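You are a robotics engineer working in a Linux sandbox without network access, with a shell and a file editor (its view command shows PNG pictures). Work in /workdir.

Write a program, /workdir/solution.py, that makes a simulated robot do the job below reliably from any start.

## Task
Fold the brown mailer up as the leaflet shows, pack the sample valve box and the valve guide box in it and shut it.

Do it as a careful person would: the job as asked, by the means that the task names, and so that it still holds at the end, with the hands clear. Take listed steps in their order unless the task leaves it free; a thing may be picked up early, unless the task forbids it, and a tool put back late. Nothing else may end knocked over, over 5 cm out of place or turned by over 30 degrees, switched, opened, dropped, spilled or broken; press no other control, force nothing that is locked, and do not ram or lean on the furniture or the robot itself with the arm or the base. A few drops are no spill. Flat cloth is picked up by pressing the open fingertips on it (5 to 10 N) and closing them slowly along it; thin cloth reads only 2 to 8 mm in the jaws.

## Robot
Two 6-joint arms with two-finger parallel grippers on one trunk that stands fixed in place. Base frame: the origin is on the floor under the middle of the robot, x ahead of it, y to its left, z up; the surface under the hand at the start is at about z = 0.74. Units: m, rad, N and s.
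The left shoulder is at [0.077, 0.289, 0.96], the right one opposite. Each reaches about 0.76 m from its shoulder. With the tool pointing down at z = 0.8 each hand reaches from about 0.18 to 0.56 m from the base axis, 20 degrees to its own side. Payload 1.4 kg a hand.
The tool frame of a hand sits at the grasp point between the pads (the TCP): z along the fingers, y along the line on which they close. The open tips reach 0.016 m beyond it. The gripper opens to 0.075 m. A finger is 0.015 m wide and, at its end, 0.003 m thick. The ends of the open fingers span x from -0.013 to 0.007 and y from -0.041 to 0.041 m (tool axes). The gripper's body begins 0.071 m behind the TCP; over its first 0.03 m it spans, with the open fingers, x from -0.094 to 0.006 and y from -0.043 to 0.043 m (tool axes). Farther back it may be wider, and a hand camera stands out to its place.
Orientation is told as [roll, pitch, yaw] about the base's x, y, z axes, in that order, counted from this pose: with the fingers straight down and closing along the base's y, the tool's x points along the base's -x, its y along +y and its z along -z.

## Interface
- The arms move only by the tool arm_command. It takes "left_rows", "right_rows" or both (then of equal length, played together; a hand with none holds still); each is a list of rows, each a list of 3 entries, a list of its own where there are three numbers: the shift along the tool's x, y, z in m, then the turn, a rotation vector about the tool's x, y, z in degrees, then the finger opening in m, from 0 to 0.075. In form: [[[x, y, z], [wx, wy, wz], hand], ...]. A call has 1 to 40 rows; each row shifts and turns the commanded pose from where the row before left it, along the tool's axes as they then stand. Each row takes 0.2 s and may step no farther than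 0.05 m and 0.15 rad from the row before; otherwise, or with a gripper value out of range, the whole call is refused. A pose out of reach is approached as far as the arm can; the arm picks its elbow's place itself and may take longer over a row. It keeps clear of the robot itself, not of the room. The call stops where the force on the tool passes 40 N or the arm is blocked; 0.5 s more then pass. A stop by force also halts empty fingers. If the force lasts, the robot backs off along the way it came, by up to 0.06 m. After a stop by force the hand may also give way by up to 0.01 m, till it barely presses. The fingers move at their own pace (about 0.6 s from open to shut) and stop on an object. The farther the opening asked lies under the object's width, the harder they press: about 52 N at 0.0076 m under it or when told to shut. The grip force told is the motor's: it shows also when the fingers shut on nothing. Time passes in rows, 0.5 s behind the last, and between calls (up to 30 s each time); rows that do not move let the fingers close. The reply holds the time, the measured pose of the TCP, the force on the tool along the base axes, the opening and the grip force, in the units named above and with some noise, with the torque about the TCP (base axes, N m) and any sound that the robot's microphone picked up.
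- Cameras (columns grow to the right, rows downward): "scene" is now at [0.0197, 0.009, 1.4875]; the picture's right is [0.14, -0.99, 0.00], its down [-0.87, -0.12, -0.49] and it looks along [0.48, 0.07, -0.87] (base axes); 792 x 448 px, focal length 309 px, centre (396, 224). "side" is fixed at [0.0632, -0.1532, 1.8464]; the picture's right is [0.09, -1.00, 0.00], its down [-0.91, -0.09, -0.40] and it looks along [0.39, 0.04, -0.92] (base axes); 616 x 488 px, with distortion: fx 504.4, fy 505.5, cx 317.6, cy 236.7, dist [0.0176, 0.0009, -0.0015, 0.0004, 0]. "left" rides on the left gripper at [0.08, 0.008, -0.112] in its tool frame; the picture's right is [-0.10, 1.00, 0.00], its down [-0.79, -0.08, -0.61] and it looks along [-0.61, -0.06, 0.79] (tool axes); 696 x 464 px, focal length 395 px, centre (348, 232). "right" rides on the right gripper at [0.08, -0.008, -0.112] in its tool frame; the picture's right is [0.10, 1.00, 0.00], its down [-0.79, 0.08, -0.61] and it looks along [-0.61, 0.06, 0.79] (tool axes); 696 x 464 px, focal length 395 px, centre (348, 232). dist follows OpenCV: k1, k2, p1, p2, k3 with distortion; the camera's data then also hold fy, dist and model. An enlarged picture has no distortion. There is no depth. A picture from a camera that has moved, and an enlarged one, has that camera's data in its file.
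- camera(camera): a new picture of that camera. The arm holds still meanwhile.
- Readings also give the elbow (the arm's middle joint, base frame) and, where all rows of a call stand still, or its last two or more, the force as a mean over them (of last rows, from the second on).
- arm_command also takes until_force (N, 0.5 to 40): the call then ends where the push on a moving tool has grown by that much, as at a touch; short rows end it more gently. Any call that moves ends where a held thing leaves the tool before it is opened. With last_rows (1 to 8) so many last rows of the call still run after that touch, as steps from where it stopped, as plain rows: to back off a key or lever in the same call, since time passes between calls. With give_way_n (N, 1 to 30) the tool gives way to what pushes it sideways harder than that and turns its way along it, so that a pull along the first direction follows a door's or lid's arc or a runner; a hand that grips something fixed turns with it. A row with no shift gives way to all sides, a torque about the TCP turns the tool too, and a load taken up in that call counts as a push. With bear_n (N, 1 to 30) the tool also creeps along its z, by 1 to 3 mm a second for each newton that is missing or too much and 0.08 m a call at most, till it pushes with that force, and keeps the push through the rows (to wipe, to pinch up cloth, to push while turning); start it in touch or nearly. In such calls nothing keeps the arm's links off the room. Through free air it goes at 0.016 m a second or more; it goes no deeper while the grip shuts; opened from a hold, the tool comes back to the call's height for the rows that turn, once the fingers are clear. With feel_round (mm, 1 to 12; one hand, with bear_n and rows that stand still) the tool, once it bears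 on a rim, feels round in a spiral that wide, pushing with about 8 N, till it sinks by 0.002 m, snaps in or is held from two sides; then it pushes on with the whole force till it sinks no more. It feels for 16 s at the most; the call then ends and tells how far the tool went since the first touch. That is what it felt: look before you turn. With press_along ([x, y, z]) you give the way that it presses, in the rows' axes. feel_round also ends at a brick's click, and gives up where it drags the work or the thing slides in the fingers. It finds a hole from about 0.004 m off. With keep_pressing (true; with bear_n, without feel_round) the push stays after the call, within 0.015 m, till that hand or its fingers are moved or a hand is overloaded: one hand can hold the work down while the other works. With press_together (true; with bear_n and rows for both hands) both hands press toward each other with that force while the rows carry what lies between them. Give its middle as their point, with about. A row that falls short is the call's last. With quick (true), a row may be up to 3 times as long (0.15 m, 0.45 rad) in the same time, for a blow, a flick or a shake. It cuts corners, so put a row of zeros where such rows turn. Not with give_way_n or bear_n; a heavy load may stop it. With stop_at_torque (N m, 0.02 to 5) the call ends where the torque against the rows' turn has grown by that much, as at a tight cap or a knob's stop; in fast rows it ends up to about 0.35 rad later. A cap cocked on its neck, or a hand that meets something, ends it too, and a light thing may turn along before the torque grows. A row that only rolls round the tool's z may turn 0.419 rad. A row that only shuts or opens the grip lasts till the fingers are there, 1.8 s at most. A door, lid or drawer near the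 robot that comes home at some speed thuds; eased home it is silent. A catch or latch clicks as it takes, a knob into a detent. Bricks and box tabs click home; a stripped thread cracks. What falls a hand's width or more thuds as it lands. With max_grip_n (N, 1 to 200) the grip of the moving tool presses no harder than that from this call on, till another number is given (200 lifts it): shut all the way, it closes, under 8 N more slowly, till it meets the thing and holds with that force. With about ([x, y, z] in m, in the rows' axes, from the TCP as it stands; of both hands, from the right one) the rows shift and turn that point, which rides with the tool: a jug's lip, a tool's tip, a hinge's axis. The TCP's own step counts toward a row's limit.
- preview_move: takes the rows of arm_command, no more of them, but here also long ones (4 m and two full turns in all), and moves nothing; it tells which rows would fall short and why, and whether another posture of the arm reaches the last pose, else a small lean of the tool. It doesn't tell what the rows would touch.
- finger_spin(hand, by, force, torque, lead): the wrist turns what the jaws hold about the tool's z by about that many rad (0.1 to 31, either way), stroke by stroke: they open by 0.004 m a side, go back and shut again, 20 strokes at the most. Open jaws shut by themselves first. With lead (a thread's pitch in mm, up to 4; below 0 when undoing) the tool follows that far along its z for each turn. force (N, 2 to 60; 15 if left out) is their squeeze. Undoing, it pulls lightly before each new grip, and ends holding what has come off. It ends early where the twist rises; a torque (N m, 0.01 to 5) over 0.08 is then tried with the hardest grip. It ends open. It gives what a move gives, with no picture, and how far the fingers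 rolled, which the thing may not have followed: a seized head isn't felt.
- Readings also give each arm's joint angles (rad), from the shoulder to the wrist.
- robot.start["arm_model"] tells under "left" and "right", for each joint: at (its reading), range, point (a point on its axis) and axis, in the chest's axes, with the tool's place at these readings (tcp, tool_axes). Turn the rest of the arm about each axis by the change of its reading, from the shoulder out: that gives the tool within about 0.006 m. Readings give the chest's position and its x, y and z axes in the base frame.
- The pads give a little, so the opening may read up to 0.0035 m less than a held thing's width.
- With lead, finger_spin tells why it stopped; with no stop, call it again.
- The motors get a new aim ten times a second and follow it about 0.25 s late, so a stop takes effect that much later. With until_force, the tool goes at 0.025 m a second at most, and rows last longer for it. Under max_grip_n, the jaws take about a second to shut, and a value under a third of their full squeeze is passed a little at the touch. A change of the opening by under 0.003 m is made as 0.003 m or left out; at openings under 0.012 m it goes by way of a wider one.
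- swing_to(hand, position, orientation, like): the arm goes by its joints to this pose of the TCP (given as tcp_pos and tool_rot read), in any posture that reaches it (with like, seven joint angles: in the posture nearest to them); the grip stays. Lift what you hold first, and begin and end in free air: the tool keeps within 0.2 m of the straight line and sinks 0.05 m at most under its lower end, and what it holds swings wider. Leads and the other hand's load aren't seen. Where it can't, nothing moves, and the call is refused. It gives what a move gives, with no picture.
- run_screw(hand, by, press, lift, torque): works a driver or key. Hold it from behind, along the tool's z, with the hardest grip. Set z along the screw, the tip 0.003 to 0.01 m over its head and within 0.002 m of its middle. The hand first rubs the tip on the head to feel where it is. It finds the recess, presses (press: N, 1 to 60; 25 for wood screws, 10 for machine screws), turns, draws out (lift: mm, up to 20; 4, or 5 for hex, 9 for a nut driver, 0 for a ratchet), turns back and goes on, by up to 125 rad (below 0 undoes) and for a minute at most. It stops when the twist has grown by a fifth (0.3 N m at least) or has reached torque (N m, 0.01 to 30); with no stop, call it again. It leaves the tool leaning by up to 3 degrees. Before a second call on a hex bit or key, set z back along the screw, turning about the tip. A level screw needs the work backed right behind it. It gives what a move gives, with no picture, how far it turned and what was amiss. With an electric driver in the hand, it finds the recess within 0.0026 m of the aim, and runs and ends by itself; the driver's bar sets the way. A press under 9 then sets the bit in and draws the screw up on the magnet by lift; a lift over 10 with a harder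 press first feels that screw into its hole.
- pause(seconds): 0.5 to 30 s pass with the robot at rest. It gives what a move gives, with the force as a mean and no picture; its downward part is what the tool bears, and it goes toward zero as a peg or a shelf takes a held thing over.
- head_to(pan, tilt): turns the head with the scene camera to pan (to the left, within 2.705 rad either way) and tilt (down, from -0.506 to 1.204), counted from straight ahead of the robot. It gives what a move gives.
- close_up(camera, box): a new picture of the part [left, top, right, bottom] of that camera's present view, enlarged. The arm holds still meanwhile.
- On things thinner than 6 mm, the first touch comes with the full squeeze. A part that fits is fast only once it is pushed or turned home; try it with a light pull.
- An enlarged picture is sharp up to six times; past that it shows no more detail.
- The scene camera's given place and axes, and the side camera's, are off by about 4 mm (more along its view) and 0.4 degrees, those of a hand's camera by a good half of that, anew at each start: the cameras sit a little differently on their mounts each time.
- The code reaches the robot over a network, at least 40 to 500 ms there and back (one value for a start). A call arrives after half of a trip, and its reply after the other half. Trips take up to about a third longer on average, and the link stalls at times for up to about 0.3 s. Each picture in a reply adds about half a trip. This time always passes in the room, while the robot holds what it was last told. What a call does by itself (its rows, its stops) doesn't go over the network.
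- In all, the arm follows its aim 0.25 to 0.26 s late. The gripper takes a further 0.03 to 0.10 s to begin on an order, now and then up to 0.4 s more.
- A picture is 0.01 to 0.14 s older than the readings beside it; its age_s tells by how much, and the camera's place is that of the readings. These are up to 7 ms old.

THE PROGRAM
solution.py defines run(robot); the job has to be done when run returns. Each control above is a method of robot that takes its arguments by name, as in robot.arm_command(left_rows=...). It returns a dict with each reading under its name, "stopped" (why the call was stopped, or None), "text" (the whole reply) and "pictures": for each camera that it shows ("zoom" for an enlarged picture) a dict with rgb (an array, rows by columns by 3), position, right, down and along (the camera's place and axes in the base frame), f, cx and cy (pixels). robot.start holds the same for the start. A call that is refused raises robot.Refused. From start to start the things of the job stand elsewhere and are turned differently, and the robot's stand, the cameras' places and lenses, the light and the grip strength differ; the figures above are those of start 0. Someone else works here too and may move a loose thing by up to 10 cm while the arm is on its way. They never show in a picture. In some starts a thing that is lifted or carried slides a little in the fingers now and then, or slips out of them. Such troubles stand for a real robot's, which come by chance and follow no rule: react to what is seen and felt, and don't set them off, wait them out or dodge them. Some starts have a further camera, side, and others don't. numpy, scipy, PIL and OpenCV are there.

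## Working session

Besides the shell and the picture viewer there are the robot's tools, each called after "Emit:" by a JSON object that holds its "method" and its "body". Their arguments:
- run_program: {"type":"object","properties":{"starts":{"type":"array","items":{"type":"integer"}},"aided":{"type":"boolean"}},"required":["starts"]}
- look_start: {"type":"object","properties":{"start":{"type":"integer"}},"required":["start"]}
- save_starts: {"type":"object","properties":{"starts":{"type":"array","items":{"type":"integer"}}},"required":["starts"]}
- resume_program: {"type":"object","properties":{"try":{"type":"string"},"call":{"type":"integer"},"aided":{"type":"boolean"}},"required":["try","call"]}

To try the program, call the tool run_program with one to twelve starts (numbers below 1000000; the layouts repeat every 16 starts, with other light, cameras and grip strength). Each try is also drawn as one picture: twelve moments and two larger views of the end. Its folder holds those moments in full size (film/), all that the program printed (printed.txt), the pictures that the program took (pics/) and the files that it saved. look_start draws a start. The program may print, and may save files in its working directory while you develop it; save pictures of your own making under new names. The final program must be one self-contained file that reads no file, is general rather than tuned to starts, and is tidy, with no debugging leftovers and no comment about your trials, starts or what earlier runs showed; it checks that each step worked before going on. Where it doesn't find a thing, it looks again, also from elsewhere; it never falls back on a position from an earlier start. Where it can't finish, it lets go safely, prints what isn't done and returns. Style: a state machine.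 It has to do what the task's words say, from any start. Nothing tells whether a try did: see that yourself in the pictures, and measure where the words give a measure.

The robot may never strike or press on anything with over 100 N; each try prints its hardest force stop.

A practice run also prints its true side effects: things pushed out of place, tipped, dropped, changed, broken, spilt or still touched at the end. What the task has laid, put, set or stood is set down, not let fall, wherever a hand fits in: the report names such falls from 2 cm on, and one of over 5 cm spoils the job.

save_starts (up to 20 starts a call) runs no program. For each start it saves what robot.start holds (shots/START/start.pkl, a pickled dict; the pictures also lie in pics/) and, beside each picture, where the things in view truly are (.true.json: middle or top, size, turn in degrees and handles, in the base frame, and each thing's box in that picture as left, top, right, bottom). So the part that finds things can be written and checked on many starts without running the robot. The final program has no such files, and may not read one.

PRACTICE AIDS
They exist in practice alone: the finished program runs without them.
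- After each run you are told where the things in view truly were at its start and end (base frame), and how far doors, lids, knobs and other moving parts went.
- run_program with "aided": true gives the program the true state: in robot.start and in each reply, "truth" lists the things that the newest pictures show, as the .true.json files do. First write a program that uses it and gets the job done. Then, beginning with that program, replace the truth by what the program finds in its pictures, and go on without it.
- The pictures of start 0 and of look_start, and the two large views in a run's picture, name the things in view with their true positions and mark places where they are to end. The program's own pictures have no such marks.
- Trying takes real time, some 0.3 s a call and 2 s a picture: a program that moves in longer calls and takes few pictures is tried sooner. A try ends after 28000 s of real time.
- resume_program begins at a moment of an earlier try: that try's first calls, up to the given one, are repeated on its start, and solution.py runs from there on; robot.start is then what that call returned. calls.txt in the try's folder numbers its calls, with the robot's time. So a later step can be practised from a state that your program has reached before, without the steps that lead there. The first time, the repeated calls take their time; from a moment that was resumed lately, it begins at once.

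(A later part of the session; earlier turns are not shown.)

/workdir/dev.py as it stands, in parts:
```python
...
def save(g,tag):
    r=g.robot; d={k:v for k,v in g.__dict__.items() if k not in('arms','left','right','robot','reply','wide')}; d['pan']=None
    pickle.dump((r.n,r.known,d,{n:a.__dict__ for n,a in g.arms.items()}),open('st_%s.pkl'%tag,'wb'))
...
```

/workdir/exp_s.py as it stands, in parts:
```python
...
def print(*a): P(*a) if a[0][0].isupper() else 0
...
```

Emit:
{"method": "run_program", "body": {"starts": [228,229,230,231,232,233,234,235,236,237], "aided": false}}

```text
start 228: the program ran to its end; ended at 1343 s after 495 calls; force stops 0; side effects: none; picture: runs/079_start228/film.png
truly, at the start (base frame, m): brown mailer middle [0.426, -0.085, 0.741], turned -56.0 degrees; sample valve box middle [0.669, 0.147, 0.757], turned 160.0 degrees; brown mailer inside top [0.43, -0.083, 0.743], turned -56.0 degrees; valve guide box middle [0.477, -0.324, 0.75], turned -16.0 degrees; brown mailer right front ear middle [0.419, -0.229, 0.741], turned to -0.0 degrees (shut 90.0, open 0.0); brown mailer left inner wall middle [0.318, 0.076, 0.741], turned to 0.0 degrees (shut 90.0, open 0.0)
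truly, at the end (base frame, m): brown mailer middle [0.382, 0.012, 0.741], turned -93.0 degrees; sample valve box middle [0.362, 0.013, 0.76], turned 88.0 degrees; brown mailer inside top [0.386, 0.012, 0.743], turned -93.0 degrees; valve guide box middle [0.409, -0.013, 0.753], turned 85.0 degrees
truly, parts that move: brown mailer right front ear turns from 90 (shut) to 0 (open) degrees: -0 at the start, -27.9 to 153.2 on the way, 89.5 at the end; brown mailer left inner wall turns from 90 (shut) to 0 (open) degrees: 0 at the start, 0 to 103.5 on the way, 89.9 at the end; brown mailer right inner wall turns from 90 (shut) to 0 (open) degrees: 0 at the start, 0 to 107.9 on the way, 90.8 at the end; brown mailer front wall turns from 90 (shut) to 0 (open) degrees: 0 at the start, 0 to 147 on the way, 89.3 at the end; brown mailer left front ear turns from 90 (shut) to 0 (open) degrees: -0 at the start, -27.9 to 147 on the way, 89.5 at the end; brown mailer left outer wall turns from 90 (shut) to 0 (open) degrees: -0 at the start, -0.1 to 90.4 on the way, 89.6 at the end; brown mailer back wall turns from 90 (shut) to 0 (open) degrees: -0 at the start, -0 to 144.4 on the way, 91 at the end; brown mailer left wall top turns from 90 (shut) to 0 (open) degrees: 0 at the start, 0 to 89.9 on the way, 89.4 at the end
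find the mailer and the two boxes
get to know the left arm
get to know the right arm
put the sample valve box aside
put the valve guide box aside
bring the mailer within reach
bring the mailer within reach
get to know the left arm well
get to know the right arm well
crease the front wall
raise the front wall
lift the edge of the tuck flap
raise the back wall
bring the mailer within reach
fold in the right ears
fold in the left ears
roll the right side wall home
roll the left side wall home
pack the valve guide box
pack the sample valve box
fold the tuck flap
fold the left wing of the lid
shut the lid
The mailer is folded, packed and shut.

start 229: the program ran to its end; ended at 1226 s after 505 calls; force stops 0; side effects: none; picture: runs/079_start229/film.png
truly, at the start (base frame, m): brown mailer middle [0.41, -0.05, 0.741], turned -72.0 degrees; sample valve box middle [0.256, 0.089, 0.757], turned 73.0 degrees; brown mailer inside top [0.414, -0.049, 0.743], turned -72.0 degrees; valve guide box middle [0.455, -0.38, 0.75], turned 31.0 degrees; brown mailer right front ear middle [0.362, -0.186, 0.741], turned to -0.0 degrees (shut 90.0, open 0.0); brown mailer right inner wall middle [0.469, -0.235, 0.741], turned to 0.0 degrees (shut 90.0, open 0.0); brown mailer right wall top middle [0.458, -0.203, 0.741], turned to 0.0 degrees (shut 90.0, open 0.0); brown mailer right outer wall middle [0.448, -0.169, 0.741], turned to -0.0 degrees (shut 90.0, open 0.0); brown mailer front wall middle [0.326, -0.077, 0.741], turned to 0.0 degrees (shut 90.0, open 0.0); brown mailer right back ear middle [0.527, -0.134, 0.741], turned to 0.0 degrees (shut 90.0, open 0.0); brown mailer left inner wall middle [0.352, 0.135, 0.741], turned to 0.0 degrees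 (shut 90.0, open 0.0); brown mailer back wall middle [0.494, -0.024, 0.741], turned to -0.0 degrees (shut 90.0, open 0.0); leaflet middle [0.689, -0.388, 0.873], turned -100.0 degrees; brown mailer left front ear middle [0.293, 0.033, 0.741], turned to -0.0 degrees (shut 90.0, open 0.0); brown mailer right lid wing middle [0.609, -0.098, 0.741], turned to 0.0 degrees (shut 90.0, open 0.0); brown mailer left wall top middle [0.362, 0.102, 0.741], turned to 0.0 degrees (shut 90.0, open 0.0)
truly, at the end (base frame, m): brown mailer middle [0.374, 0.011, 0.741], turned -91.0 degrees; sample valve box middle [0.354, 0.012, 0.76], turned -92.0 degrees; brown mailer inside top [0.378, 0.011, 0.743], turned -91.0 degrees; valve guide box middle [0.401, -0.01, 0.753], turned 85.0 degrees
truly, parts that move: brown mailer right front ear turns from 90 (shut) to 0 (open) degrees: -0 at the start, -26 to 146.9 on the way, 89.5 at the end; brown mailer right inner wall turns from 90 (shut) to 0 (open) degrees: 0 at the start, 0 to 104 on the way, 89.6 at the end; brown mailer right wall top turns from 90 (shut) to 0 (open) degrees: 0 at the start, -0.3 to 90.4 on the way, 89.7 at the end; brown mailer right outer wall turns from 90 (shut) to 0 (open) degrees: -0 at the start, -0 to 90.4 on the way, 89.6 at the end; brown mailer front wall turns from 90 (shut) to 0 (open) degrees: 0 at the start, 0 to 145.8 on the way, 89.3 at the end; brown mailer right back ear turns from 90 (shut) to 0 (open) degrees: 0 at the start, -21.5 to 152.8 on the way, 89.5 at the end; brown mailer left inner wall turns from 90 (shut) to 0 (open) degrees: 0 at the start, 0 to 104.5 on the way, 89.4 at the end; brown mailer back wall turns from 90 (shut) to 0 (open) degrees: -0 at the start, -0 to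 145.5 on the way, 91.1 at the end
find the mailer and the two boxes
get to know the left arm
get to know the right arm
put the sample valve box aside
put the valve guide box aside
bring the mailer within reach
bring the mailer within reach
get to know the left arm well
get to know the right arm well
crease the front wall
raise the front wall
lift the edge of the tuck flap
raise the back wall
bring the mailer within reach
fold in the right ears
fold in the left ears
roll the right side wall home
roll the left side wall home
pack the valve guide box
pack the sample valve box
fold the tuck flap
fold the left wing of the lid
shut the lid
The mailer is folded, packed and shut.

start 230: the program ran to its end; ended at 1228 s after 521 calls; force stops 1, the hardest at 40 N; side effects: none; picture: runs/079_start230/film.png
truly, at the start (base frame, m): brown mailer middle [0.441, 0.103, 0.741], turned -87.0 degrees; sample valve box middle [0.578, 0.281, 0.757], turned -176.0 degrees; brown mailer inside top [0.445, 0.103, 0.743], turned -87.0 degrees; valve guide box middle [0.533, -0.207, 0.75], turned 33.0 degrees; brown mailer left inner wall middle [0.431, 0.297, 0.741], turned to 0.0 degrees (shut 90.0, open 0.0); brown mailer left wall top middle [0.433, 0.262, 0.741], turned to 0.0 degrees (shut 90.0, open 0.0); brown mailer left front ear middle [0.349, 0.213, 0.741], turned to -0.0 degrees (shut 90.0, open 0.0); brown mailer left outer wall middle [0.435, 0.228, 0.741], turned to -0.0 degrees (shut 90.0, open 0.0)
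truly, at the end (base frame, m): brown mailer middle [0.375, 0.004, 0.741], turned -94.0 degrees; sample valve box middle [0.355, 0.004, 0.76], turned 85.0 degrees; brown mailer inside top [0.379, 0.004, 0.743], turned -94.0 degrees; valve guide box middle [0.402, -0.017, 0.753], turned 85.0 degrees
truly, parts that move: brown mailer left inner wall turns from 90 (shut) to 0 (open) degrees: 0 at the start, 0 to 108.1 on the way, 89.6 at the end; brown mailer left wall top turns from 90 (shut) to 0 (open) degrees: 0 at the start, 0 to 90.2 on the way, 89.8 at the end; brown mailer left front ear turns from 90 (shut) to 0 (open) degrees: -0 at the start, -23.5 to 155 on the way, 89.5 at the end; brown mailer left outer wall turns from 90 (shut) to 0 (open) degrees: -0 at the start, -0.1 to 90.4 on the way, 89.6 at the end; brown mailer left back ear turns from 90 (shut) to 0 (open) degrees: 0 at the start, -20.5 to 146.8 on the way, 89.5 at the end; brown mailer front wall turns from 90 (shut) to 0 (open) degrees: 0 at the start, 0 to 144.9 on the way, 89.3 at the end; brown mailer right front ear turns from 90 (shut) to 0 (open) degrees: -0 at the start, -23.5 to 149.3 on the way, 89.5 at the end; brown mailer back wall turns from 90 (shut) to 0 (open) degrees: -0 at the start, -0 to 145.2 on the way, 91.1 at the end
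find the mailer and the two boxes
get to know the left arm
get to know the right arm
put the sample valve box aside
put the valve guide box aside
bring the mailer within reach
bring the mailer within reach
bring the mailer within reach
get to know the left arm well
get to know the right arm well
crease the front wall
raise the front wall
lift the edge of the tuck flap
raise the back wall
bring the mailer within reach
fold in the right ears
fold in the left ears
roll the right side wall home
roll the left side wall home
pack the valve guide box
  broke off: a move was cut short: stopped in row 2 (right hand): the force on the tool passed its limit at 40 N (the readings are from after the stop); the commanded pose is now the measured one
pack the valve guide box
pack the sample valve box
fold the tuck flap
fold the left wing of the lid
shut the lid
The mailer is folded, packed and shut.

start 231: the program ran to its end; ended at 1130 s after 505 calls; force stops 0; side effects: none; picture: runs/079_start231/film.png
truly, at the start (base frame, m): brown mailer middle [0.39, 0.144, 0.741], turned -69.0 degrees; sample valve box middle [0.395, 0.434, 0.757], turned -119.0 degrees; brown mailer inside top [0.394, 0.145, 0.743], turned -69.0 degrees; valve guide box middle [0.361, -0.266, 0.75], turned 99.0 degrees; brown mailer left outer wall middle [0.346, 0.261, 0.741], turned to -0.0 degrees (shut 90.0, open 0.0); brown mailer left front ear middle [0.268, 0.221, 0.741], turned to -0.0 degrees (shut 90.0, open 0.0); brown mailer left wall top middle [0.333, 0.293, 0.741], turned to 0.0 degrees (shut 90.0, open 0.0); brown mailer right front ear middle [0.35, 0.006, 0.741], turned to -0.0 degrees (shut 90.0, open 0.0); brown mailer left inner wall middle [0.321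, 0.325, 0.741], turned to 0.0 degrees (shut 90.0, open 0.0); brown mailer left back ear middle [0.43, 0.282, 0.741], turned to 0.0 degrees (shut 90.0, open 0.0); brown mailer front wall middle [0.308, 0.113, 0.741], turned to 0.0 degrees (shut 90.0, open 0.0); brown mailer back wall middle [0.473, 0.175, 0.741], turned to -0.0 degrees (shut 90.0, open 0.0); brown mailer right outer wall middle [0.435, 0.027, 0.741], turned to -0.0 degrees (shut 90.0, open 0.0); brown mailer right wall top middle [0.447, -0.005, 0.741], turned to 0.0 degrees (shut 90.0, open 0.0); brown mailer right inner wall middle [0.459, -0.037, 0.741], turned to 0.0 degrees (shut 90.0, open 0.0); brown mailer left lid wing middle [0.516, 0.305, 0.741], turned to 0.0 degrees (shut 90.0, open 0.0)
truly, at the end (base frame, m): brown mailer middle [0.381, 0.01, 0.741], turned -92.0 degrees; sample valve box middle [0.36, 0.009, 0.76], turned 89.0 degrees; valve guide box middle [0.409, -0.011, 0.753], turned -93.0 degrees; brown mailer left wall top middle [0.384, 0.1, 0.805], turned to 85.4 degrees (shut 90.0, open 0.0)
truly, parts that move: brown mailer left outer wall turns from 90 (shut) to 0 (open) degrees: -0 at the start, -0 to 90.4 on the way, 89.6 at the end; brown mailer left front ear turns from 90 (shut) to 0 (open) degrees: -0 at the start, -24 to 146.6 on the way, 89.5 at the end; brown mailer left wall top turns from 90 (shut) to 0 (open) degrees: 0 at the start, 0 to 85.5 on the way, 85.4 at the end; brown mailer right front ear turns from 90 (shut) to 0 (open) degrees: -0 at the start, -24 to 152.1 on the way, 89.5 at the end; brown mailer left inner wall turns from 90 (shut) to 0 (open) degrees: 0 at the start, 0 to 110.1 on the way, 93.9 at the end; brown mailer left back ear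 turns from 90 (shut) to 0 (open) degrees: 0 at the start, -19.3 to 153.5 on the way, 89.5 at the end; brown mailer front wall turns from 90 (shut) to 0 (open) degrees: 0 at the start, 0 to 145.1 on the way, 89.4 at the end; brown mailer back wall turns from 90 (shut) to 0 (open) degrees: -0 at the start, -0.1 to 144.7 on the way, 90.9 at the end
find the mailer and the two boxes
get to know the left arm
get to know the right arm
put the sample valve box aside
put the valve guide box aside
bring the mailer within reach
bring the mailer within reach
bring the mailer within reach
get to know the left arm well
get to know the right arm well
crease the front wall
raise the front wall
lift the edge of the tuck flap
raise the back wall
bring the mailer within reach
fold in the right ears
fold in the left ears
roll the right side wall home
roll the left side wall home
pack the valve guide box
pack the sample valve box
fold the tuck flap
fold the left wing of the lid
shut the lid
The mailer is folded, packed and shut.

start 232: the program ran to its end; ended at 1284 s after 551 calls; force stops 0; side effects: none; picture: runs/079_start232/film.png
truly, at the start (base frame, m): brown mailer middle [0.345, 0.128, 0.741], turned 149.0 degrees; sample valve box middle [0.356, 0.435, 0.757], turned -161.0 degrees; brown mailer inside top [0.343, 0.124, 0.743], turned 149.0 degrees; valve guide box middle [0.296, -0.176, 0.75], turned -48.0 degrees; brown mailer lid middle [0.256, -0.022, 0.741], turned to -0.0 degrees (shut 90.0, open 0.0); brown mailer tuck flap middle [0.214, -0.093, 0.741], turned to -0.0 degrees (shut 90.0, open 0.0); brown mailer back wall middle [0.3, 0.052, 0.741], turned to -0.0 degrees (shut 90.0, open 0.0); brown mailer left lid wing middle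 [0.346, -0.076, 0.741], turned to 0.0 degrees (shut 90.0, open 0.0); brown mailer right lid wing middle [0.165, 0.031, 0.741], turned to 0.0 degrees (shut 90.0, open 0.0); brown mailer left back ear middle [0.4, -0.005, 0.741], turned to 0.0 degrees (shut 90.0, open 0.0); brown mailer right back ear middle [0.202, 0.112, 0.741], turned to 0.0 degrees (shut 90.0, open 0.0); brown mailer left outer wall middle [0.453, 0.064, 0.741], turned to -0.0 degrees (shut 90.0, open 0.0); brown mailer right outer wall middle [0.238, 0.192, 0.741], turned to -0.0 degrees (shut 90.0, open 0.0); brown mailer left wall top middle [0.483, 0.046, 0.741], turned to 0.0 degrees (shut 90.0, open 0.0); brown mailer right wall top middle [0.208, 0.21, 0.741], turned to 0.0 degrees (shut 90.0, open 0.0); brown mailer left inner wall middle [0.512, 0.029, 0.741], turned to 0.0 degrees (shut 90.0, open 0.0)
truly, at the end (base frame, m): brown mailer middle [0.381, 0.009, 0.741], turned -92.0 degrees; sample valve box middle [0.36, 0.006, 0.76], turned 89.0 degrees; brown mailer inside top [0.385, 0.008, 0.743], turned -92.0 degrees; valve guide box middle [0.408, -0.012, 0.753], turned 87.0 degrees
truly, parts that move: brown mailer lid turns from 90 (shut) to 0 (open) degrees: -0 at the start, -3 to 91.2 on the way, 91.2 at the end; brown mailer tuck flap turns from 90 (shut) to 0 (open) degrees: -0 at the start, -0 to 128.5 on the way, 88.4 at the end; brown mailer back wall turns from 90 (shut) to 0 (open) degrees: -0 at the start, -0 to 144.8 on the way, 91.2 at the end; brown mailer left lid wing turns from 90 (shut) to 0 (open) degrees: 0 at the start, 0 to 156.9 on the way, 93.3 at the end; brown mailer right lid wing turns from 90 (shut) to 0 (open) degrees: 0 at the start, 0 to 162.6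 on the way, 97.1 at the end; brown mailer left back ear turns from 90 (shut) to 0 (open) degrees: 0 at the start, -19.5 to 150.1 on the way, 89.5 at the end; brown mailer right back ear turns from 90 (shut) to 0 (open) degrees: 0 at the start, -19.5 to 151.6 on the way, 89.5 at the end; brown mailer left outer wall turns from 90 (shut) to 0 (open) degrees: -0 at the start, -0 to 90.4 on the way, 89.6 at the end
find the mailer and the two boxes
get to know the left arm
get to know the right arm
put the sample valve box aside
put the valve guide box aside
bring the mailer within reach
bring the mailer within reach
bring the mailer within reach
bring the mailer within reach
get to know the left arm well
get to know the right arm well
crease the front wall
raise the front wall
lift the edge of the tuck flap
raise the back wall
  broke off: a move was cut short: stopped in row 7 (right hand): the arm was blocked (hand on something outside); the commanded pose is now the measured one
  broke off: a move was cut short: row 25 (row 25: joint 4 at its end (1 is at the shoulder); short by 0.023 m and 0.052 rad)
raise the back wall
bring the mailer within reach
fold in the right ears
fold in the left ears
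roll the right side wall home
roll the left side wall home
pack the valve guide box
pack the sample valve box
fold the tuck flap
fold the left wing of the lid
shut the lid
The mailer is folded, packed and shut.

start 233: the program ran to its end; ended at 1347 s after 569 calls; force stops 0; side effects: none; picture: runs/079_start233/film.png
truly, at the start (base frame, m): brown mailer middle [0.433, 0.046, 0.741], turned -58.0 degrees; sample valve box middle [0.431, 0.348, 0.757], turned 110.0 degrees; brown mailer inside top [0.436, 0.048, 0.743], turned -58.0 degrees; valve guide box middle [0.335, -0.307, 0.75], turned 174.0 degrees; brown mailer front wall middle [0.358, -0.001, 0.741], turned to 0.0 degrees (shut 90.0, open 0.0); brown mailer right front ear middle [0.42, -0.098, 0.741], turned to -0.0 degrees (shut 90.0, open 0.0); brown mailer left front ear middle [0.298, 0.097, 0.741], turned to -0.0 degrees (shut 90.0, open 0.0); brown mailer left wall top middle [0.348, 0.181, 0.741], turned to 0.0 degrees (shut 90.0, open 0.0); brown mailer left outer wall middle [0.367, 0.152, 0.741], turned to -0.0 degrees (shut 90.0, open 0.0); brown mailer left inner wall middle [0.33, 0.21, 0.741], turned to 0.0 degrees (shut 90.0, open 0.0); brown mailer right outer wall middle [0.499, -0.06, 0.741], turned to -0.0 degrees (shut 90.0, open 0.0); brown mailer right wall top middle [0.517, -0.09, 0.741], turned to 0.0 degrees (shut 90.0, open 0.0); brown mailer left back ear middle [0.445, 0.189, 0.741], turned to 0.0 degrees (shut 90.0, open 0.0); brown mailer right inner wall middle [0.535, -0.119, 0.741], turned to 0.0 degrees (shut 90.0, open 0.0); brown mailer back wall middle [0.507, 0.092, 0.741], turned to -0.0 degrees (shut 90.0, open 0.0); brown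 mailer right back ear middle [0.567, -0.006, 0.741], turned to 0.0 degrees (shut 90.0, open 0.0)
truly, at the end (base frame, m): brown mailer middle [0.359, 0.009, 0.741], turned -93.0 degrees; sample valve box middle [0.338, 0.006, 0.76], turned 87.0 degrees; brown mailer inside top [0.363, 0.009, 0.743], turned -93.0 degrees; valve guide box middle [0.385, -0.015, 0.753], turned -93.0 degrees; leaflet middle [0.649, -0.344, 0.873], turned -107.0 degrees; brown mailer left wall top middle [0.363, 0.099, 0.805], turned to 90.1 degrees (shut 90.0, open 0.0)
truly, parts that move: brown mailer front wall turns from 90 (shut) to 0 (open) degrees: 0 at the start, 0 to 145.5 on the way, 89.3 at the end; brown mailer right front ear turns from 90 (shut) to 0 (open) degrees: -0 at the start, -25.3 to 149.3 on the way, 89.5 at the end; brown mailer left front ear turns from 90 (shut) to 0 (open) degrees: -0 at the start, -25.3 to 150.7 on the way, 89.5 at the end; brown mailer left wall top turns from 90 (shut) to 0 (open) degrees: 0 at the start, 0 to 91 on the way, 90.1 at the end; brown mailer left outer wall turns from 90 (shut) to 0 (open) degrees: -0 at the start, -0 to 90.4 on the way, 89.6 at the end; brown mailer left inner wall turns from 90 (shut) to 0 (open) degrees: 0 at the start, 0 to 104.1 on the way, 89.2 at the end; brown mailer right outer wall turns from 90 (shut) to 0 (open) degrees: -0 at the start, -0 to 90.4 on the way, 89.6 at the end; brown mailer right wall top turns from 90 (shut) to 0 (open) degrees: 0 at the start, -0.3 to 90.3 on the way, 89.4 at the end
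find the mailer and the two boxes
get to know the left arm
get to know the right arm
put the sample valve box aside
  broke off: a move was cut short: stopped in row 1 (left hand): the held thing left the tool; the commanded pose is now the measured one
put the sample valve box aside
put the valve guide box aside
bring the mailer within reach
bring the mailer within reach
bring the mailer within reach
get to know the left arm well
get to know the right arm well
crease the front wall
raise the front wall
lift the edge of the tuck flap
raise the back wall
bring the mailer within reach
fold in the right ears
fold in the left ears
roll the right side wall home
roll the left side wall home
bring the mailer within reach
pack the valve guide box
  broke off: the valve guide box is no longer where it was seen
pack the valve guide box
pack the sample valve box
fold the tuck flap
fold the left wing of the lid
shut the lid
The mailer is folded, packed and shut.

start 234: the program ran to its end; ended at 1290 s after 533 calls; force stops 0; side effects: none; picture: runs/079_start234/film.png
truly, at the start (base frame, m): brown mailer middle [0.293, -0.166, 0.741], turned -81.0 degrees; sample valve box middle [0.432, 0.114, 0.757], turned 147.0 degrees; brown mailer inside top [0.297, -0.165, 0.743], turned -81.0 degrees; valve guide box middle [0.345, -0.527, 0.75], turned 92.0 degrees; brown mailer right inner wall middle [0.324, -0.358, 0.741], turned to 0.0 degrees (shut 90.0, open 0.0); brown mailer right wall top middle [0.318, -0.324, 0.741], turned to 0.0 degrees (shut 90.0, open 0.0); brown mailer right outer wall middle [0.313, -0.29, 0.741], turned to -0.0 degrees (shut 90.0, open 0.0); brown mailer right front ear middle [0.226, -0.293, 0.741], turned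 to -0.0 degrees (shut 90.0, open 0.0); brown mailer right back ear middle [0.397, -0.266, 0.741], turned to 0.0 degrees (shut 90.0, open 0.0); brown mailer front wall middle [0.207, -0.18, 0.741], turned to 0.0 degrees (shut 90.0, open 0.0); brown mailer right lid wing middle [0.482, -0.243, 0.741], turned to 0.0 degrees (shut 90.0, open 0.0); leaflet middle [0.611, -0.474, 0.873], turned -100.0 degrees; brown mailer back wall middle [0.381, -0.152, 0.741], turned to -0.0 degrees (shut 90.0, open 0.0); brown mailer left inner wall middle [0.263, 0.026, 0.741], turned to 0.0 degrees (shut 90.0, open 0.0); brown mailer left wall top middle [0.269, -0.008, 0.741], turned to 0.0 degrees (shut 90.0, open 0.0); brown mailer lid middle [0.466, -0.139, 0.741], turned to -0.0 degrees (shut 90.0, open 0.0)
truly, at the end (base frame, m): brown mailer middle [0.384, 0.007, 0.741], turned -90.0 degrees; sample valve box middle [0.363, 0.007, 0.76], turned -91.0 degrees; brown mailer inside top [0.388, 0.007, 0.743], turned -90.0 degrees; valve guide box middle [0.412, -0.016, 0.753], turned -91.0 degrees; leaflet middle [0.611, -0.474, 0.873], turned -100.0 degrees
truly, parts that move: brown mailer right inner wall turns from 90 (shut) to 0 (open) degrees: 0 at the start, 0 to 107.4 on the way, 88.9 at the end; brown mailer right wall top turns from 90 (shut) to 0 (open) degrees: 0 at the start, -0.3 to 90.7 on the way, 90.5 at the end; brown mailer right outer wall turns from 90 (shut) to 0 (open) degrees: -0 at the start, -0.1 to 90.5 on the way, 89.6 at the end; brown mailer right front ear turns from 90 (shut) to 0 (open) degrees: -0 at the start, -22 to 144.7 on the way, 89.5 at the end; brown mailer right back ear turns from 90 (shut) to 0 (open) degrees: 0 at the start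, -17 to 155 on the way, 89.5 at the end; brown mailer front wall turns from 90 (shut) to 0 (open) degrees: 0 at the start, 0 to 144.4 on the way, 89.3 at the end; brown mailer right lid wing turns from 90 (shut) to 0 (open) degrees: 0 at the start, 0 to 156.5 on the way, 93.5 at the end; brown mailer back wall turns from 90 (shut) to 0 (open) degrees: -0 at the start, -0 to 143.8 on the way, 91.1 at the end
find the mailer and the two boxes
get to know the left arm
get to know the right arm
put the sample valve box aside
put the valve guide box aside
bring the mailer within reach
bring the mailer within reach
get to know the left arm well
get to know the right arm well
crease the front wall
crease the front wall
raise the front wall
lift the edge of the tuck flap
raise the back wall
bring the mailer within reach
fold in the right ears
fold in the left ears
roll the right side wall home
roll the left side wall home
pack the valve guide box
pack the sample valve box
fold the tuck flap
fold the left wing of the lid
shut the lid
The mailer is folded, packed and shut.

start 235: the program ran to its end; ended at 1223 s after 535 calls; force stops 0; side effects: none; picture: runs/079_start235/film.png
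truly, at the start (base frame, m): brown mailer middle [0.387, 0.043, 0.741], turned -86.0 degrees; sample valve box middle [0.586, 0.235, 0.757], turned 29.0 degrees; brown mailer inside top [0.391, 0.043, 0.743], turned -86.0 degrees; valve guide box middle [0.466, -0.313, 0.75], turned 67.0 degrees; brown mailer left inner wall middle [0.374, 0.236, 0.741], turned to 0.0 degrees (shut 90.0, open 0.0); brown mailer left wall top middle [0.376, 0.202, 0.741], turned to 0.0 degrees (shut 90.0, open 0.0); brown mailer right inner wall middle [0.401, -0.151, 0.741], turned to 0.0 degrees (shut 90.0, open 0.0); brown mailer left outer wall middle [0.379, 0.167, 0.741], turned to -0.0 degrees (shut 90.0, open 0.0); brown mailer right wall top middle [0.399, -0.117, 0.741], turned to 0.0 degrees (shut 90.0, open 0.0); brown mailer left front ear middle [0.293, 0.151, 0.741], turned to -0.0 degrees (shut 90.0, open 0.0); brown mailer right front ear middle [0.309, -0.078, 0.741], turned to -0.0 degrees (shut 90.0, open 0.0)
truly, at the end (base frame, m): brown mailer middle [0.383, 0.007, 0.741], turned -92.0 degrees; sample valve box middle [0.362, 0.006, 0.76], turned -92.0 degrees; brown mailer inside top [0.387, 0.007, 0.743], turned -92.0 degrees; valve guide box middle [0.41, -0.018, 0.753], turned 86.0 degrees
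truly, parts that move: brown mailer left inner wall turns from 90 (shut) to 0 (open) degrees: 0 at the start, 0 to 107.9 on the way, 92.1 at the end; brown mailer left wall top turns from 90 (shut) to 0 (open) degrees: 0 at the start, 0 to 88.9 on the way, 87.3 at the end; brown mailer right inner wall turns from 90 (shut) to 0 (open) degrees: 0 at the start, 0 to 103.9 on the way, 90.1 at the end; brown mailer left outer wall turns from 90 (shut) to 0 (open) degrees: -0 at the start, -0 to 90.4 on the way, 89.6 at the end; brown mailer right wall top turns from 90 (shut) to 0 (open) degrees: 0 at the start, -0.3 to 89.3 on the way, 89.2 at the end; brown mailer left front ear turns from 90 (shut) to 0 (open) degrees: -0 at the start, -21.9 to 149.8 on the way, 89.5 at the end; brown mailer right front ear turns from 90 (shut) to 0 (open) degrees: -0 at the start, -21.9 to 149.5 on the way, 89.5 at the end; brown mailer right outer wall turns from 90 (shut) to 0 (open) degrees: -0 at the start, -0 to 90.4 on the way, 89.6 at the end
find the mailer and the two boxes
get to know the left arm
get to know the right arm
put the sample valve box aside
put the valve guide box aside
bring the mailer within reach
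bring the mailer within reach
bring the mailer within reach
get to know the left arm well
get to know the right arm well
crease the front wall
raise the front wall
lift the edge of the tuck flap
raise the back wall
bring the mailer within reach
fold in the right ears
fold in the left ears
roll the right side wall home
roll the left side wall home
  broke off: a move was cut short: stopped in row 8 (left hand): the arm was blocked; the commanded pose is now the measured one
  broke off: a move was cut short: row 25 (row 25: joint 4 at its end (1 is at the shoulder); short by 0.007 m and 0.035 rad)
pack the valve guide box
pack the sample valve box
fold the tuck flap
fold the left wing of the lid
shut the lid
The mailer is folded, packed and shut.

start 236: the program ran to its end; ended at 1234 s after 542 calls; force stops 0; side effects: none; picture: runs/079_start236/film.png
truly, at the start (base frame, m): brown mailer middle [0.342, 0.071, 0.741], turned -81.0 degrees; sample valve box middle [0.601, 0.302, 0.757], turned 163.0 degrees; brown mailer inside top [0.346, 0.071, 0.743], turned -81.0 degrees; valve guide box middle [0.408, -0.299, 0.75], turned -175.0 degrees; brown mailer right front ear middle [0.274, -0.056, 0.741], turned to -0.0 degrees (shut 90.0, open 0.0); brown mailer right outer wall middle [0.361, -0.053, 0.741], turned to -0.0 degrees (shut 90.0, open 0.0); brown mailer right wall top middle [0.367, -0.087, 0.741], turned to 0.0 degrees (shut 90.0, open 0.0); brown mailer right inner wall middle [0.372, -0.121, 0.741], turned to 0.0 degrees (shut 90.0, open 0.0); brown mailer front wall middle [0.255, 0.057, 0.741], turned to 0.0 degrees (shut 90.0, open 0.0); brown mailer right back ear middle [0.445, -0.029, 0.741], turned to 0.0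 degrees (shut 90.0, open 0.0); brown mailer left inner wall middle [0.311, 0.262, 0.741], turned to 0.0 degrees (shut 90.0, open 0.0); brown mailer back wall middle [0.429, 0.084, 0.741], turned to -0.0 degrees (shut 90.0, open 0.0); brown mailer left front ear middle [0.238, 0.171, 0.741], turned to -0.0 degrees (shut 90.0, open 0.0); brown mailer left wall top middle [0.317, 0.229, 0.741], turned to 0.0 degrees (shut 90.0, open 0.0); brown mailer left outer wall middle [0.322, 0.194, 0.741], turned to -0.0 degrees (shut 90.0, open 0.0); brown mailer right lid wing middle [0.531, -0.006, 0.741], turned to 0.0 degrees (shut 90.0, open 0.0)
truly, at the end (base frame, m): brown mailer middle [0.375, 0.004, 0.741], turned -89.0 degrees; sample valve box middle [0.353, 0.002, 0.76], turned 91.0 degrees; valve guide box middle [0.402, -0.02, 0.753], turned -91.0 degrees; brown mailer left wall top middle [0.374, 0.094, 0.805], turned to 88.2 degrees (shut 90.0, open 0.0)
truly, parts that move: brown mailer right front ear turns from 90 (shut) to 0 (open) degrees: -0 at the start, -20.3 to 148.7 on the way, 89.5 at the end; brown mailer right outer wall turns from 90 (shut) to 0 (open) degrees: -0 at the start, -0 to 90.4 on the way, 89.6 at the end; brown mailer right wall top turns from 90 (shut) to 0 (open) degrees: 0 at the start, -0.3 to 90.3 on the way, 89.2 at the end; brown mailer right inner wall turns from 90 (shut) to 0 (open) degrees: 0 at the start, 0 to 105.7 on the way, 90.1 at the end; brown mailer front wall turns from 90 (shut) to 0 (open) degrees: 0 at the start, 0 to 143.7 on the way, 89.3 at the end; brown mailer right back ear turns from 90 (shut) to 0 (open) degrees: 0 at the start, -23.2 to 147 on the way, 89.5 at the end; brown mailer left inner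 wall turns from 90 (shut) to 0 (open) degrees: 0 at the start, 0 to 107.9 on the way, 91.1 at the end; brown mailer back wall turns from 90 (shut) to 0 (open) degrees: -0 at the start, -0.1 to 146.1 on the way, 91 at the end
find the mailer and the two boxes
get to know the left arm
get to know the right arm
put the sample valve box aside
put the valve guide box aside
  broke off: the valve guide box is no longer where it was seen
put the valve guide box aside
bring the mailer within reach
bring the mailer within reach
bring the mailer within reach
get to know the left arm well
get to know the right arm well
crease the front wall
raise the front wall
lift the edge of the tuck flap
raise the back wall
bring the mailer within reach
fold in the right ears
fold in the left ears
roll the right side wall home
roll the left side wall home
pack the valve guide box
pack the sample valve box
fold the tuck flap
fold the left wing of the lid
shut the lid
The mailer is folded, packed and shut.

start 237: the program ran to its end; ended at 1149 s after 523 calls; force stops 0; side effects: none; picture: runs/079_start237/film.png
truly, at the start (base frame, m): brown mailer middle [0.356, -0.043, 0.741], turned -91.0 degrees; sample valve box middle [0.353, 0.221, 0.757], turned -167.0 degrees; brown mailer inside top [0.36, -0.043, 0.743], turned -91.0 degrees; valve guide box middle [0.416, -0.375, 0.75], turned 103.0 degrees; brown mailer right front ear middle [0.268, -0.157, 0.741], turned to -0.0 degrees (shut 90.0, open 0.0); brown mailer right outer wall middle [0.354, -0.168, 0.741], turned to -0.0 degrees (shut 90.0, open 0.0); brown mailer right wall top middle [0.354, -0.203, 0.741], turned to 0.0 degrees (shut 90.0, open 0.0); brown mailer right inner wall middle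 [0.354, -0.237, 0.741], turned to 0.0 degrees (shut 90.0, open 0.0); brown mailer front wall middle [0.268, -0.042, 0.741], turned to 0.0 degrees (shut 90.0, open 0.0); brown mailer right back ear middle [0.441, -0.159, 0.741], turned to 0.0 degrees (shut 90.0, open 0.0); brown mailer back wall middle [0.444, -0.044, 0.741], turned to -0.0 degrees (shut 90.0, open 0.0); brown mailer left front ear middle [0.27, 0.073, 0.741], turned to -0.0 degrees (shut 90.0, open 0.0); brown mailer right lid wing middle [0.53, -0.15, 0.741], turned to 0.0 degrees (shut 90.0, open 0.0); brown mailer left inner wall middle [0.358, 0.151, 0.741], turned to 0.0 degrees (shut 90.0, open 0.0); brown mailer left outer wall middle [0.357, 0.082, 0.741], turned to -0.0 degrees (shut 90.0, open 0.0); brown mailer lid middle [0.53, -0.045, 0.741], turned to -0.0 degrees (shut 90.0, open 0.0)
truly, at the end (base frame, m): brown mailer middle [0.381, 0.008, 0.741], turned -89.0 degrees; sample valve box middle [0.362, 0.007, 0.76], turned 91.0 degrees; brown mailer inside top [0.385, 0.008, 0.743], turned -89.0 degrees; valve guide box middle [0.411, -0.014, 0.753], turned -90.0 degrees; brown mailer left wall top middle [0.38, 0.098, 0.805], turned to 90.0 degrees (shut 90.0, open 0.0)
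truly, parts that move: brown mailer right front ear turns from 90 (shut) to 0 (open) degrees: -0 at the start, -23.1 to 150.9 on the way, 89.5 at the end; brown mailer right outer wall turns from 90 (shut) to 0 (open) degrees: -0 at the start, -0 to 90.2 on the way, 89.6 at the end; brown mailer right wall top turns from 90 (shut) to 0 (open) degrees: 0 at the start, -0.3 to 90.5 on the way, 90.3 at the end; brown mailer right inner wall turns from 90 (shut) to 0 (open) degrees: 0 at the start, 0 to 108.1 on the way, 89 at the end; brown mailer front wall turns from 90 (shut) to 0 (open) degrees: 0 at the start, 0 to 144.8 on the way, 89.3 at the end; brown mailer right back ear turns from 90 (shut) to 0 (open) degrees: 0 at the start, -18.4 to 145.4 on the way, 89.5 at the end; brown mailer back wall turns from 90 (shut) to 0 (open) degrees: -0 at the start, -0 to 144.4 on the way, 91 at the end; brown mailer left front ear turns from 90 (shut) to 0 (open) degrees: -0 at the start, -23.1 to 153.2 on the way, 89.5 at the end
find the mailer and the two boxes
get to know the left arm
get to know the right arm
put the sample valve box aside
put the valve guide box aside
bring the mailer within reach
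bring the mailer within reach
get to know the left arm well
get to know the right arm well
crease the front wall
raise the front wall
lift the edge of the tuck flap
raise the back wall
bring the mailer within reach
fold in the right ears
fold in the left ears
roll the right side wall home
roll the left side wall home
pack the valve guide box
  broke off: the valve guide box is no longer where it was seen
pack the valve guide box
pack the sample valve box
fold the tuck flap
fold the left wing of the lid
shut the lid
The mailer is folded, packed and shut.
```

```bash
cd /workdir; cmp final.py solution.py && cmp final.py final_079.py && echo same; ls runs/079_start228 runs/079_start228/film; cat mont.py; python3 -c "
from PIL import Image
print(Image.open('runs/079_start228/film.png').size)"
```

```text
same
runs/079_start228:
calls.txt
film
film.png
pics
printed.txt
solution.py

runs/079_start228/film:
00_0s.png
01_53s.png
02_101s.png
03_173s.png
04_306s.png
05_384s.png
06_524s.png
07_657s.png
08_922s.png
09_1107s.png
10_1168s.png
11_1343s.png
import sys
from PIL import Image
out=sys.argv[1]; cols=int(sys.argv[2]); sc=float(sys.argv[3])
ims=[Image.open(f).convert('RGB') for f in sys.argv[4:]]
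ims=[i.resize((int(i.width*sc),int(i.height*sc)),Image.LANCZOS) if sc!=1 else i for i in ims]
w=max(i.width for i in ims);h=max(i.height for i in ims)
W=Image.new('RGB',(w*cols,h*((len(ims)+cols-1)//cols)))
for k,i in enumerate(ims): W.paste(i,((k%cols)*w,(k//cols)*h))
W.save(out)
(1280, 1000)
```

View /workdir/runs/079_start230/film.png

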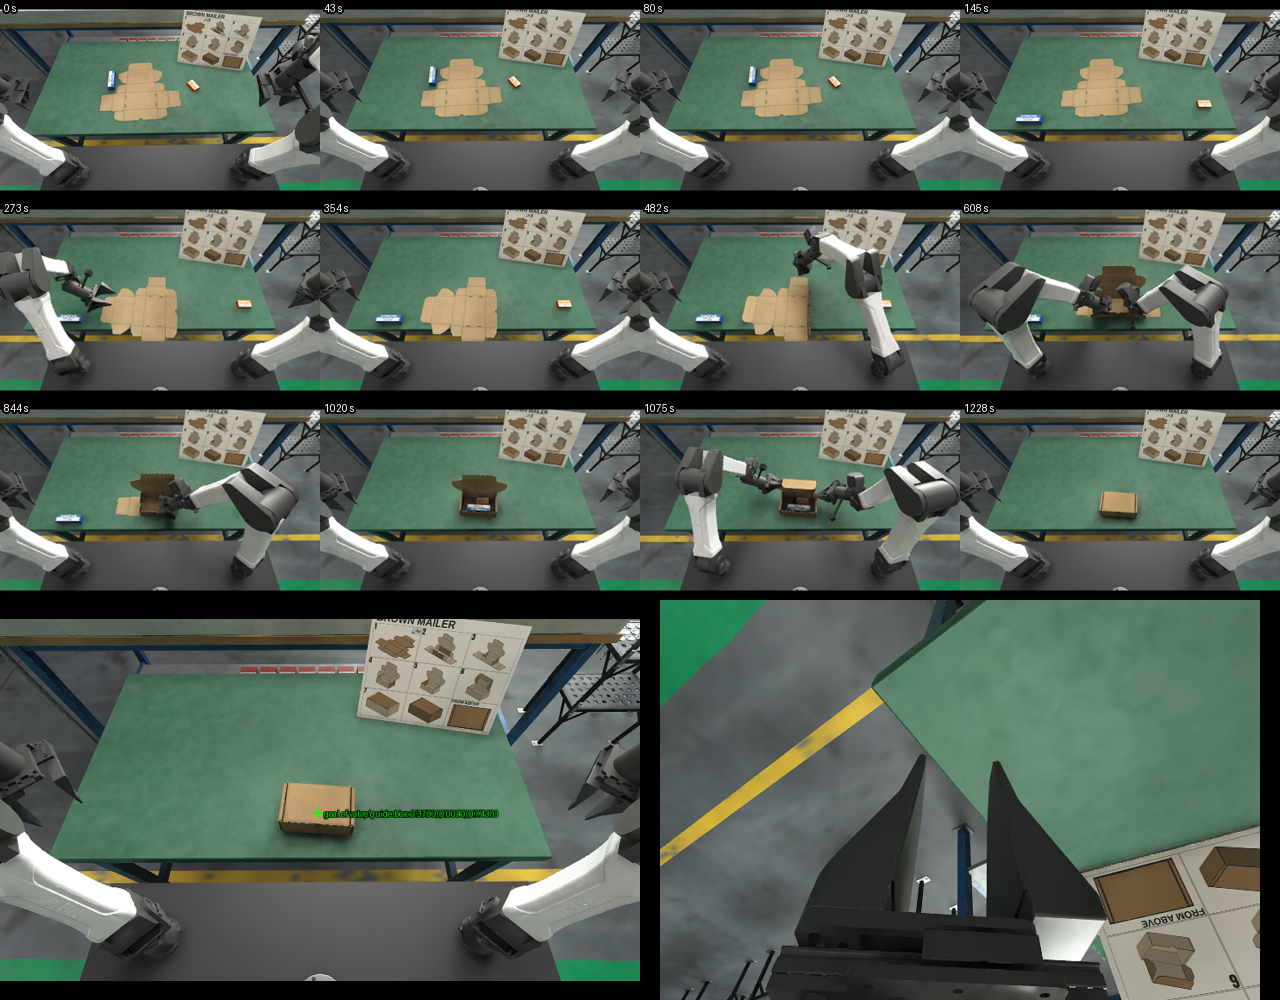

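```bash
cd /workdir; Z=""; H=""; for s in 228 229 230 231 232 233 234 235 236 237; do Z="$Z $(ls runs/079_start$s/pics/*zoom*.png | sort -V | tail -1)"; H="$H $(ls runs/079_start$s/pics/*left*.png | sort -V | tail -1)"; done; echo $Z; echo $H; python3 - $Z <<'F'
import sys
from PIL import Image, ImageDraw
W=Image.new('RGB',(5*380,2*380))
for k,f in enumerate(sys.argv[1:]):
    i=Image.open(f).convert('RGB'); i.thumbnail((380,380)); ImageDraw.Draw(i).text((4,4),f[14:17],fill=(255,255,0)); W.paste(i,((k%5)*380,(k//5)*380))
W.save('/tmp/z.png')
F
python3 mont.py /tmp/h.png 4 0.68 $H
```

```text
runs/079_start228/pics/544_zoom.png runs/079_start229/pics/555_zoom.png runs/079_start230/pics/569_zoom.png runs/079_start231/pics/553_zoom.png runs/079_start232/pics/602_zoom.png runs/079_start233/pics/617_zoom.png runs/079_start234/pics/581_zoom.png runs/079_start235/pics/582_zoom.png runs/079_start236/pics/590_zoom.png runs/079_start237/pics/572_zoom.png
runs/079_start228/pics/547_left.png runs/079_start229/pics/558_left.png runs/079_start230/pics/572_left.png runs/079_start231/pics/556_left.png runs/079_start232/pics/605_left.png runs/079_start233/pics/620_left.png runs/079_start234/pics/584_left.png runs/079_start235/pics/585_left.png runs/079_start236/pics/593_left.png runs/079_start237/pics/575_left.png
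```

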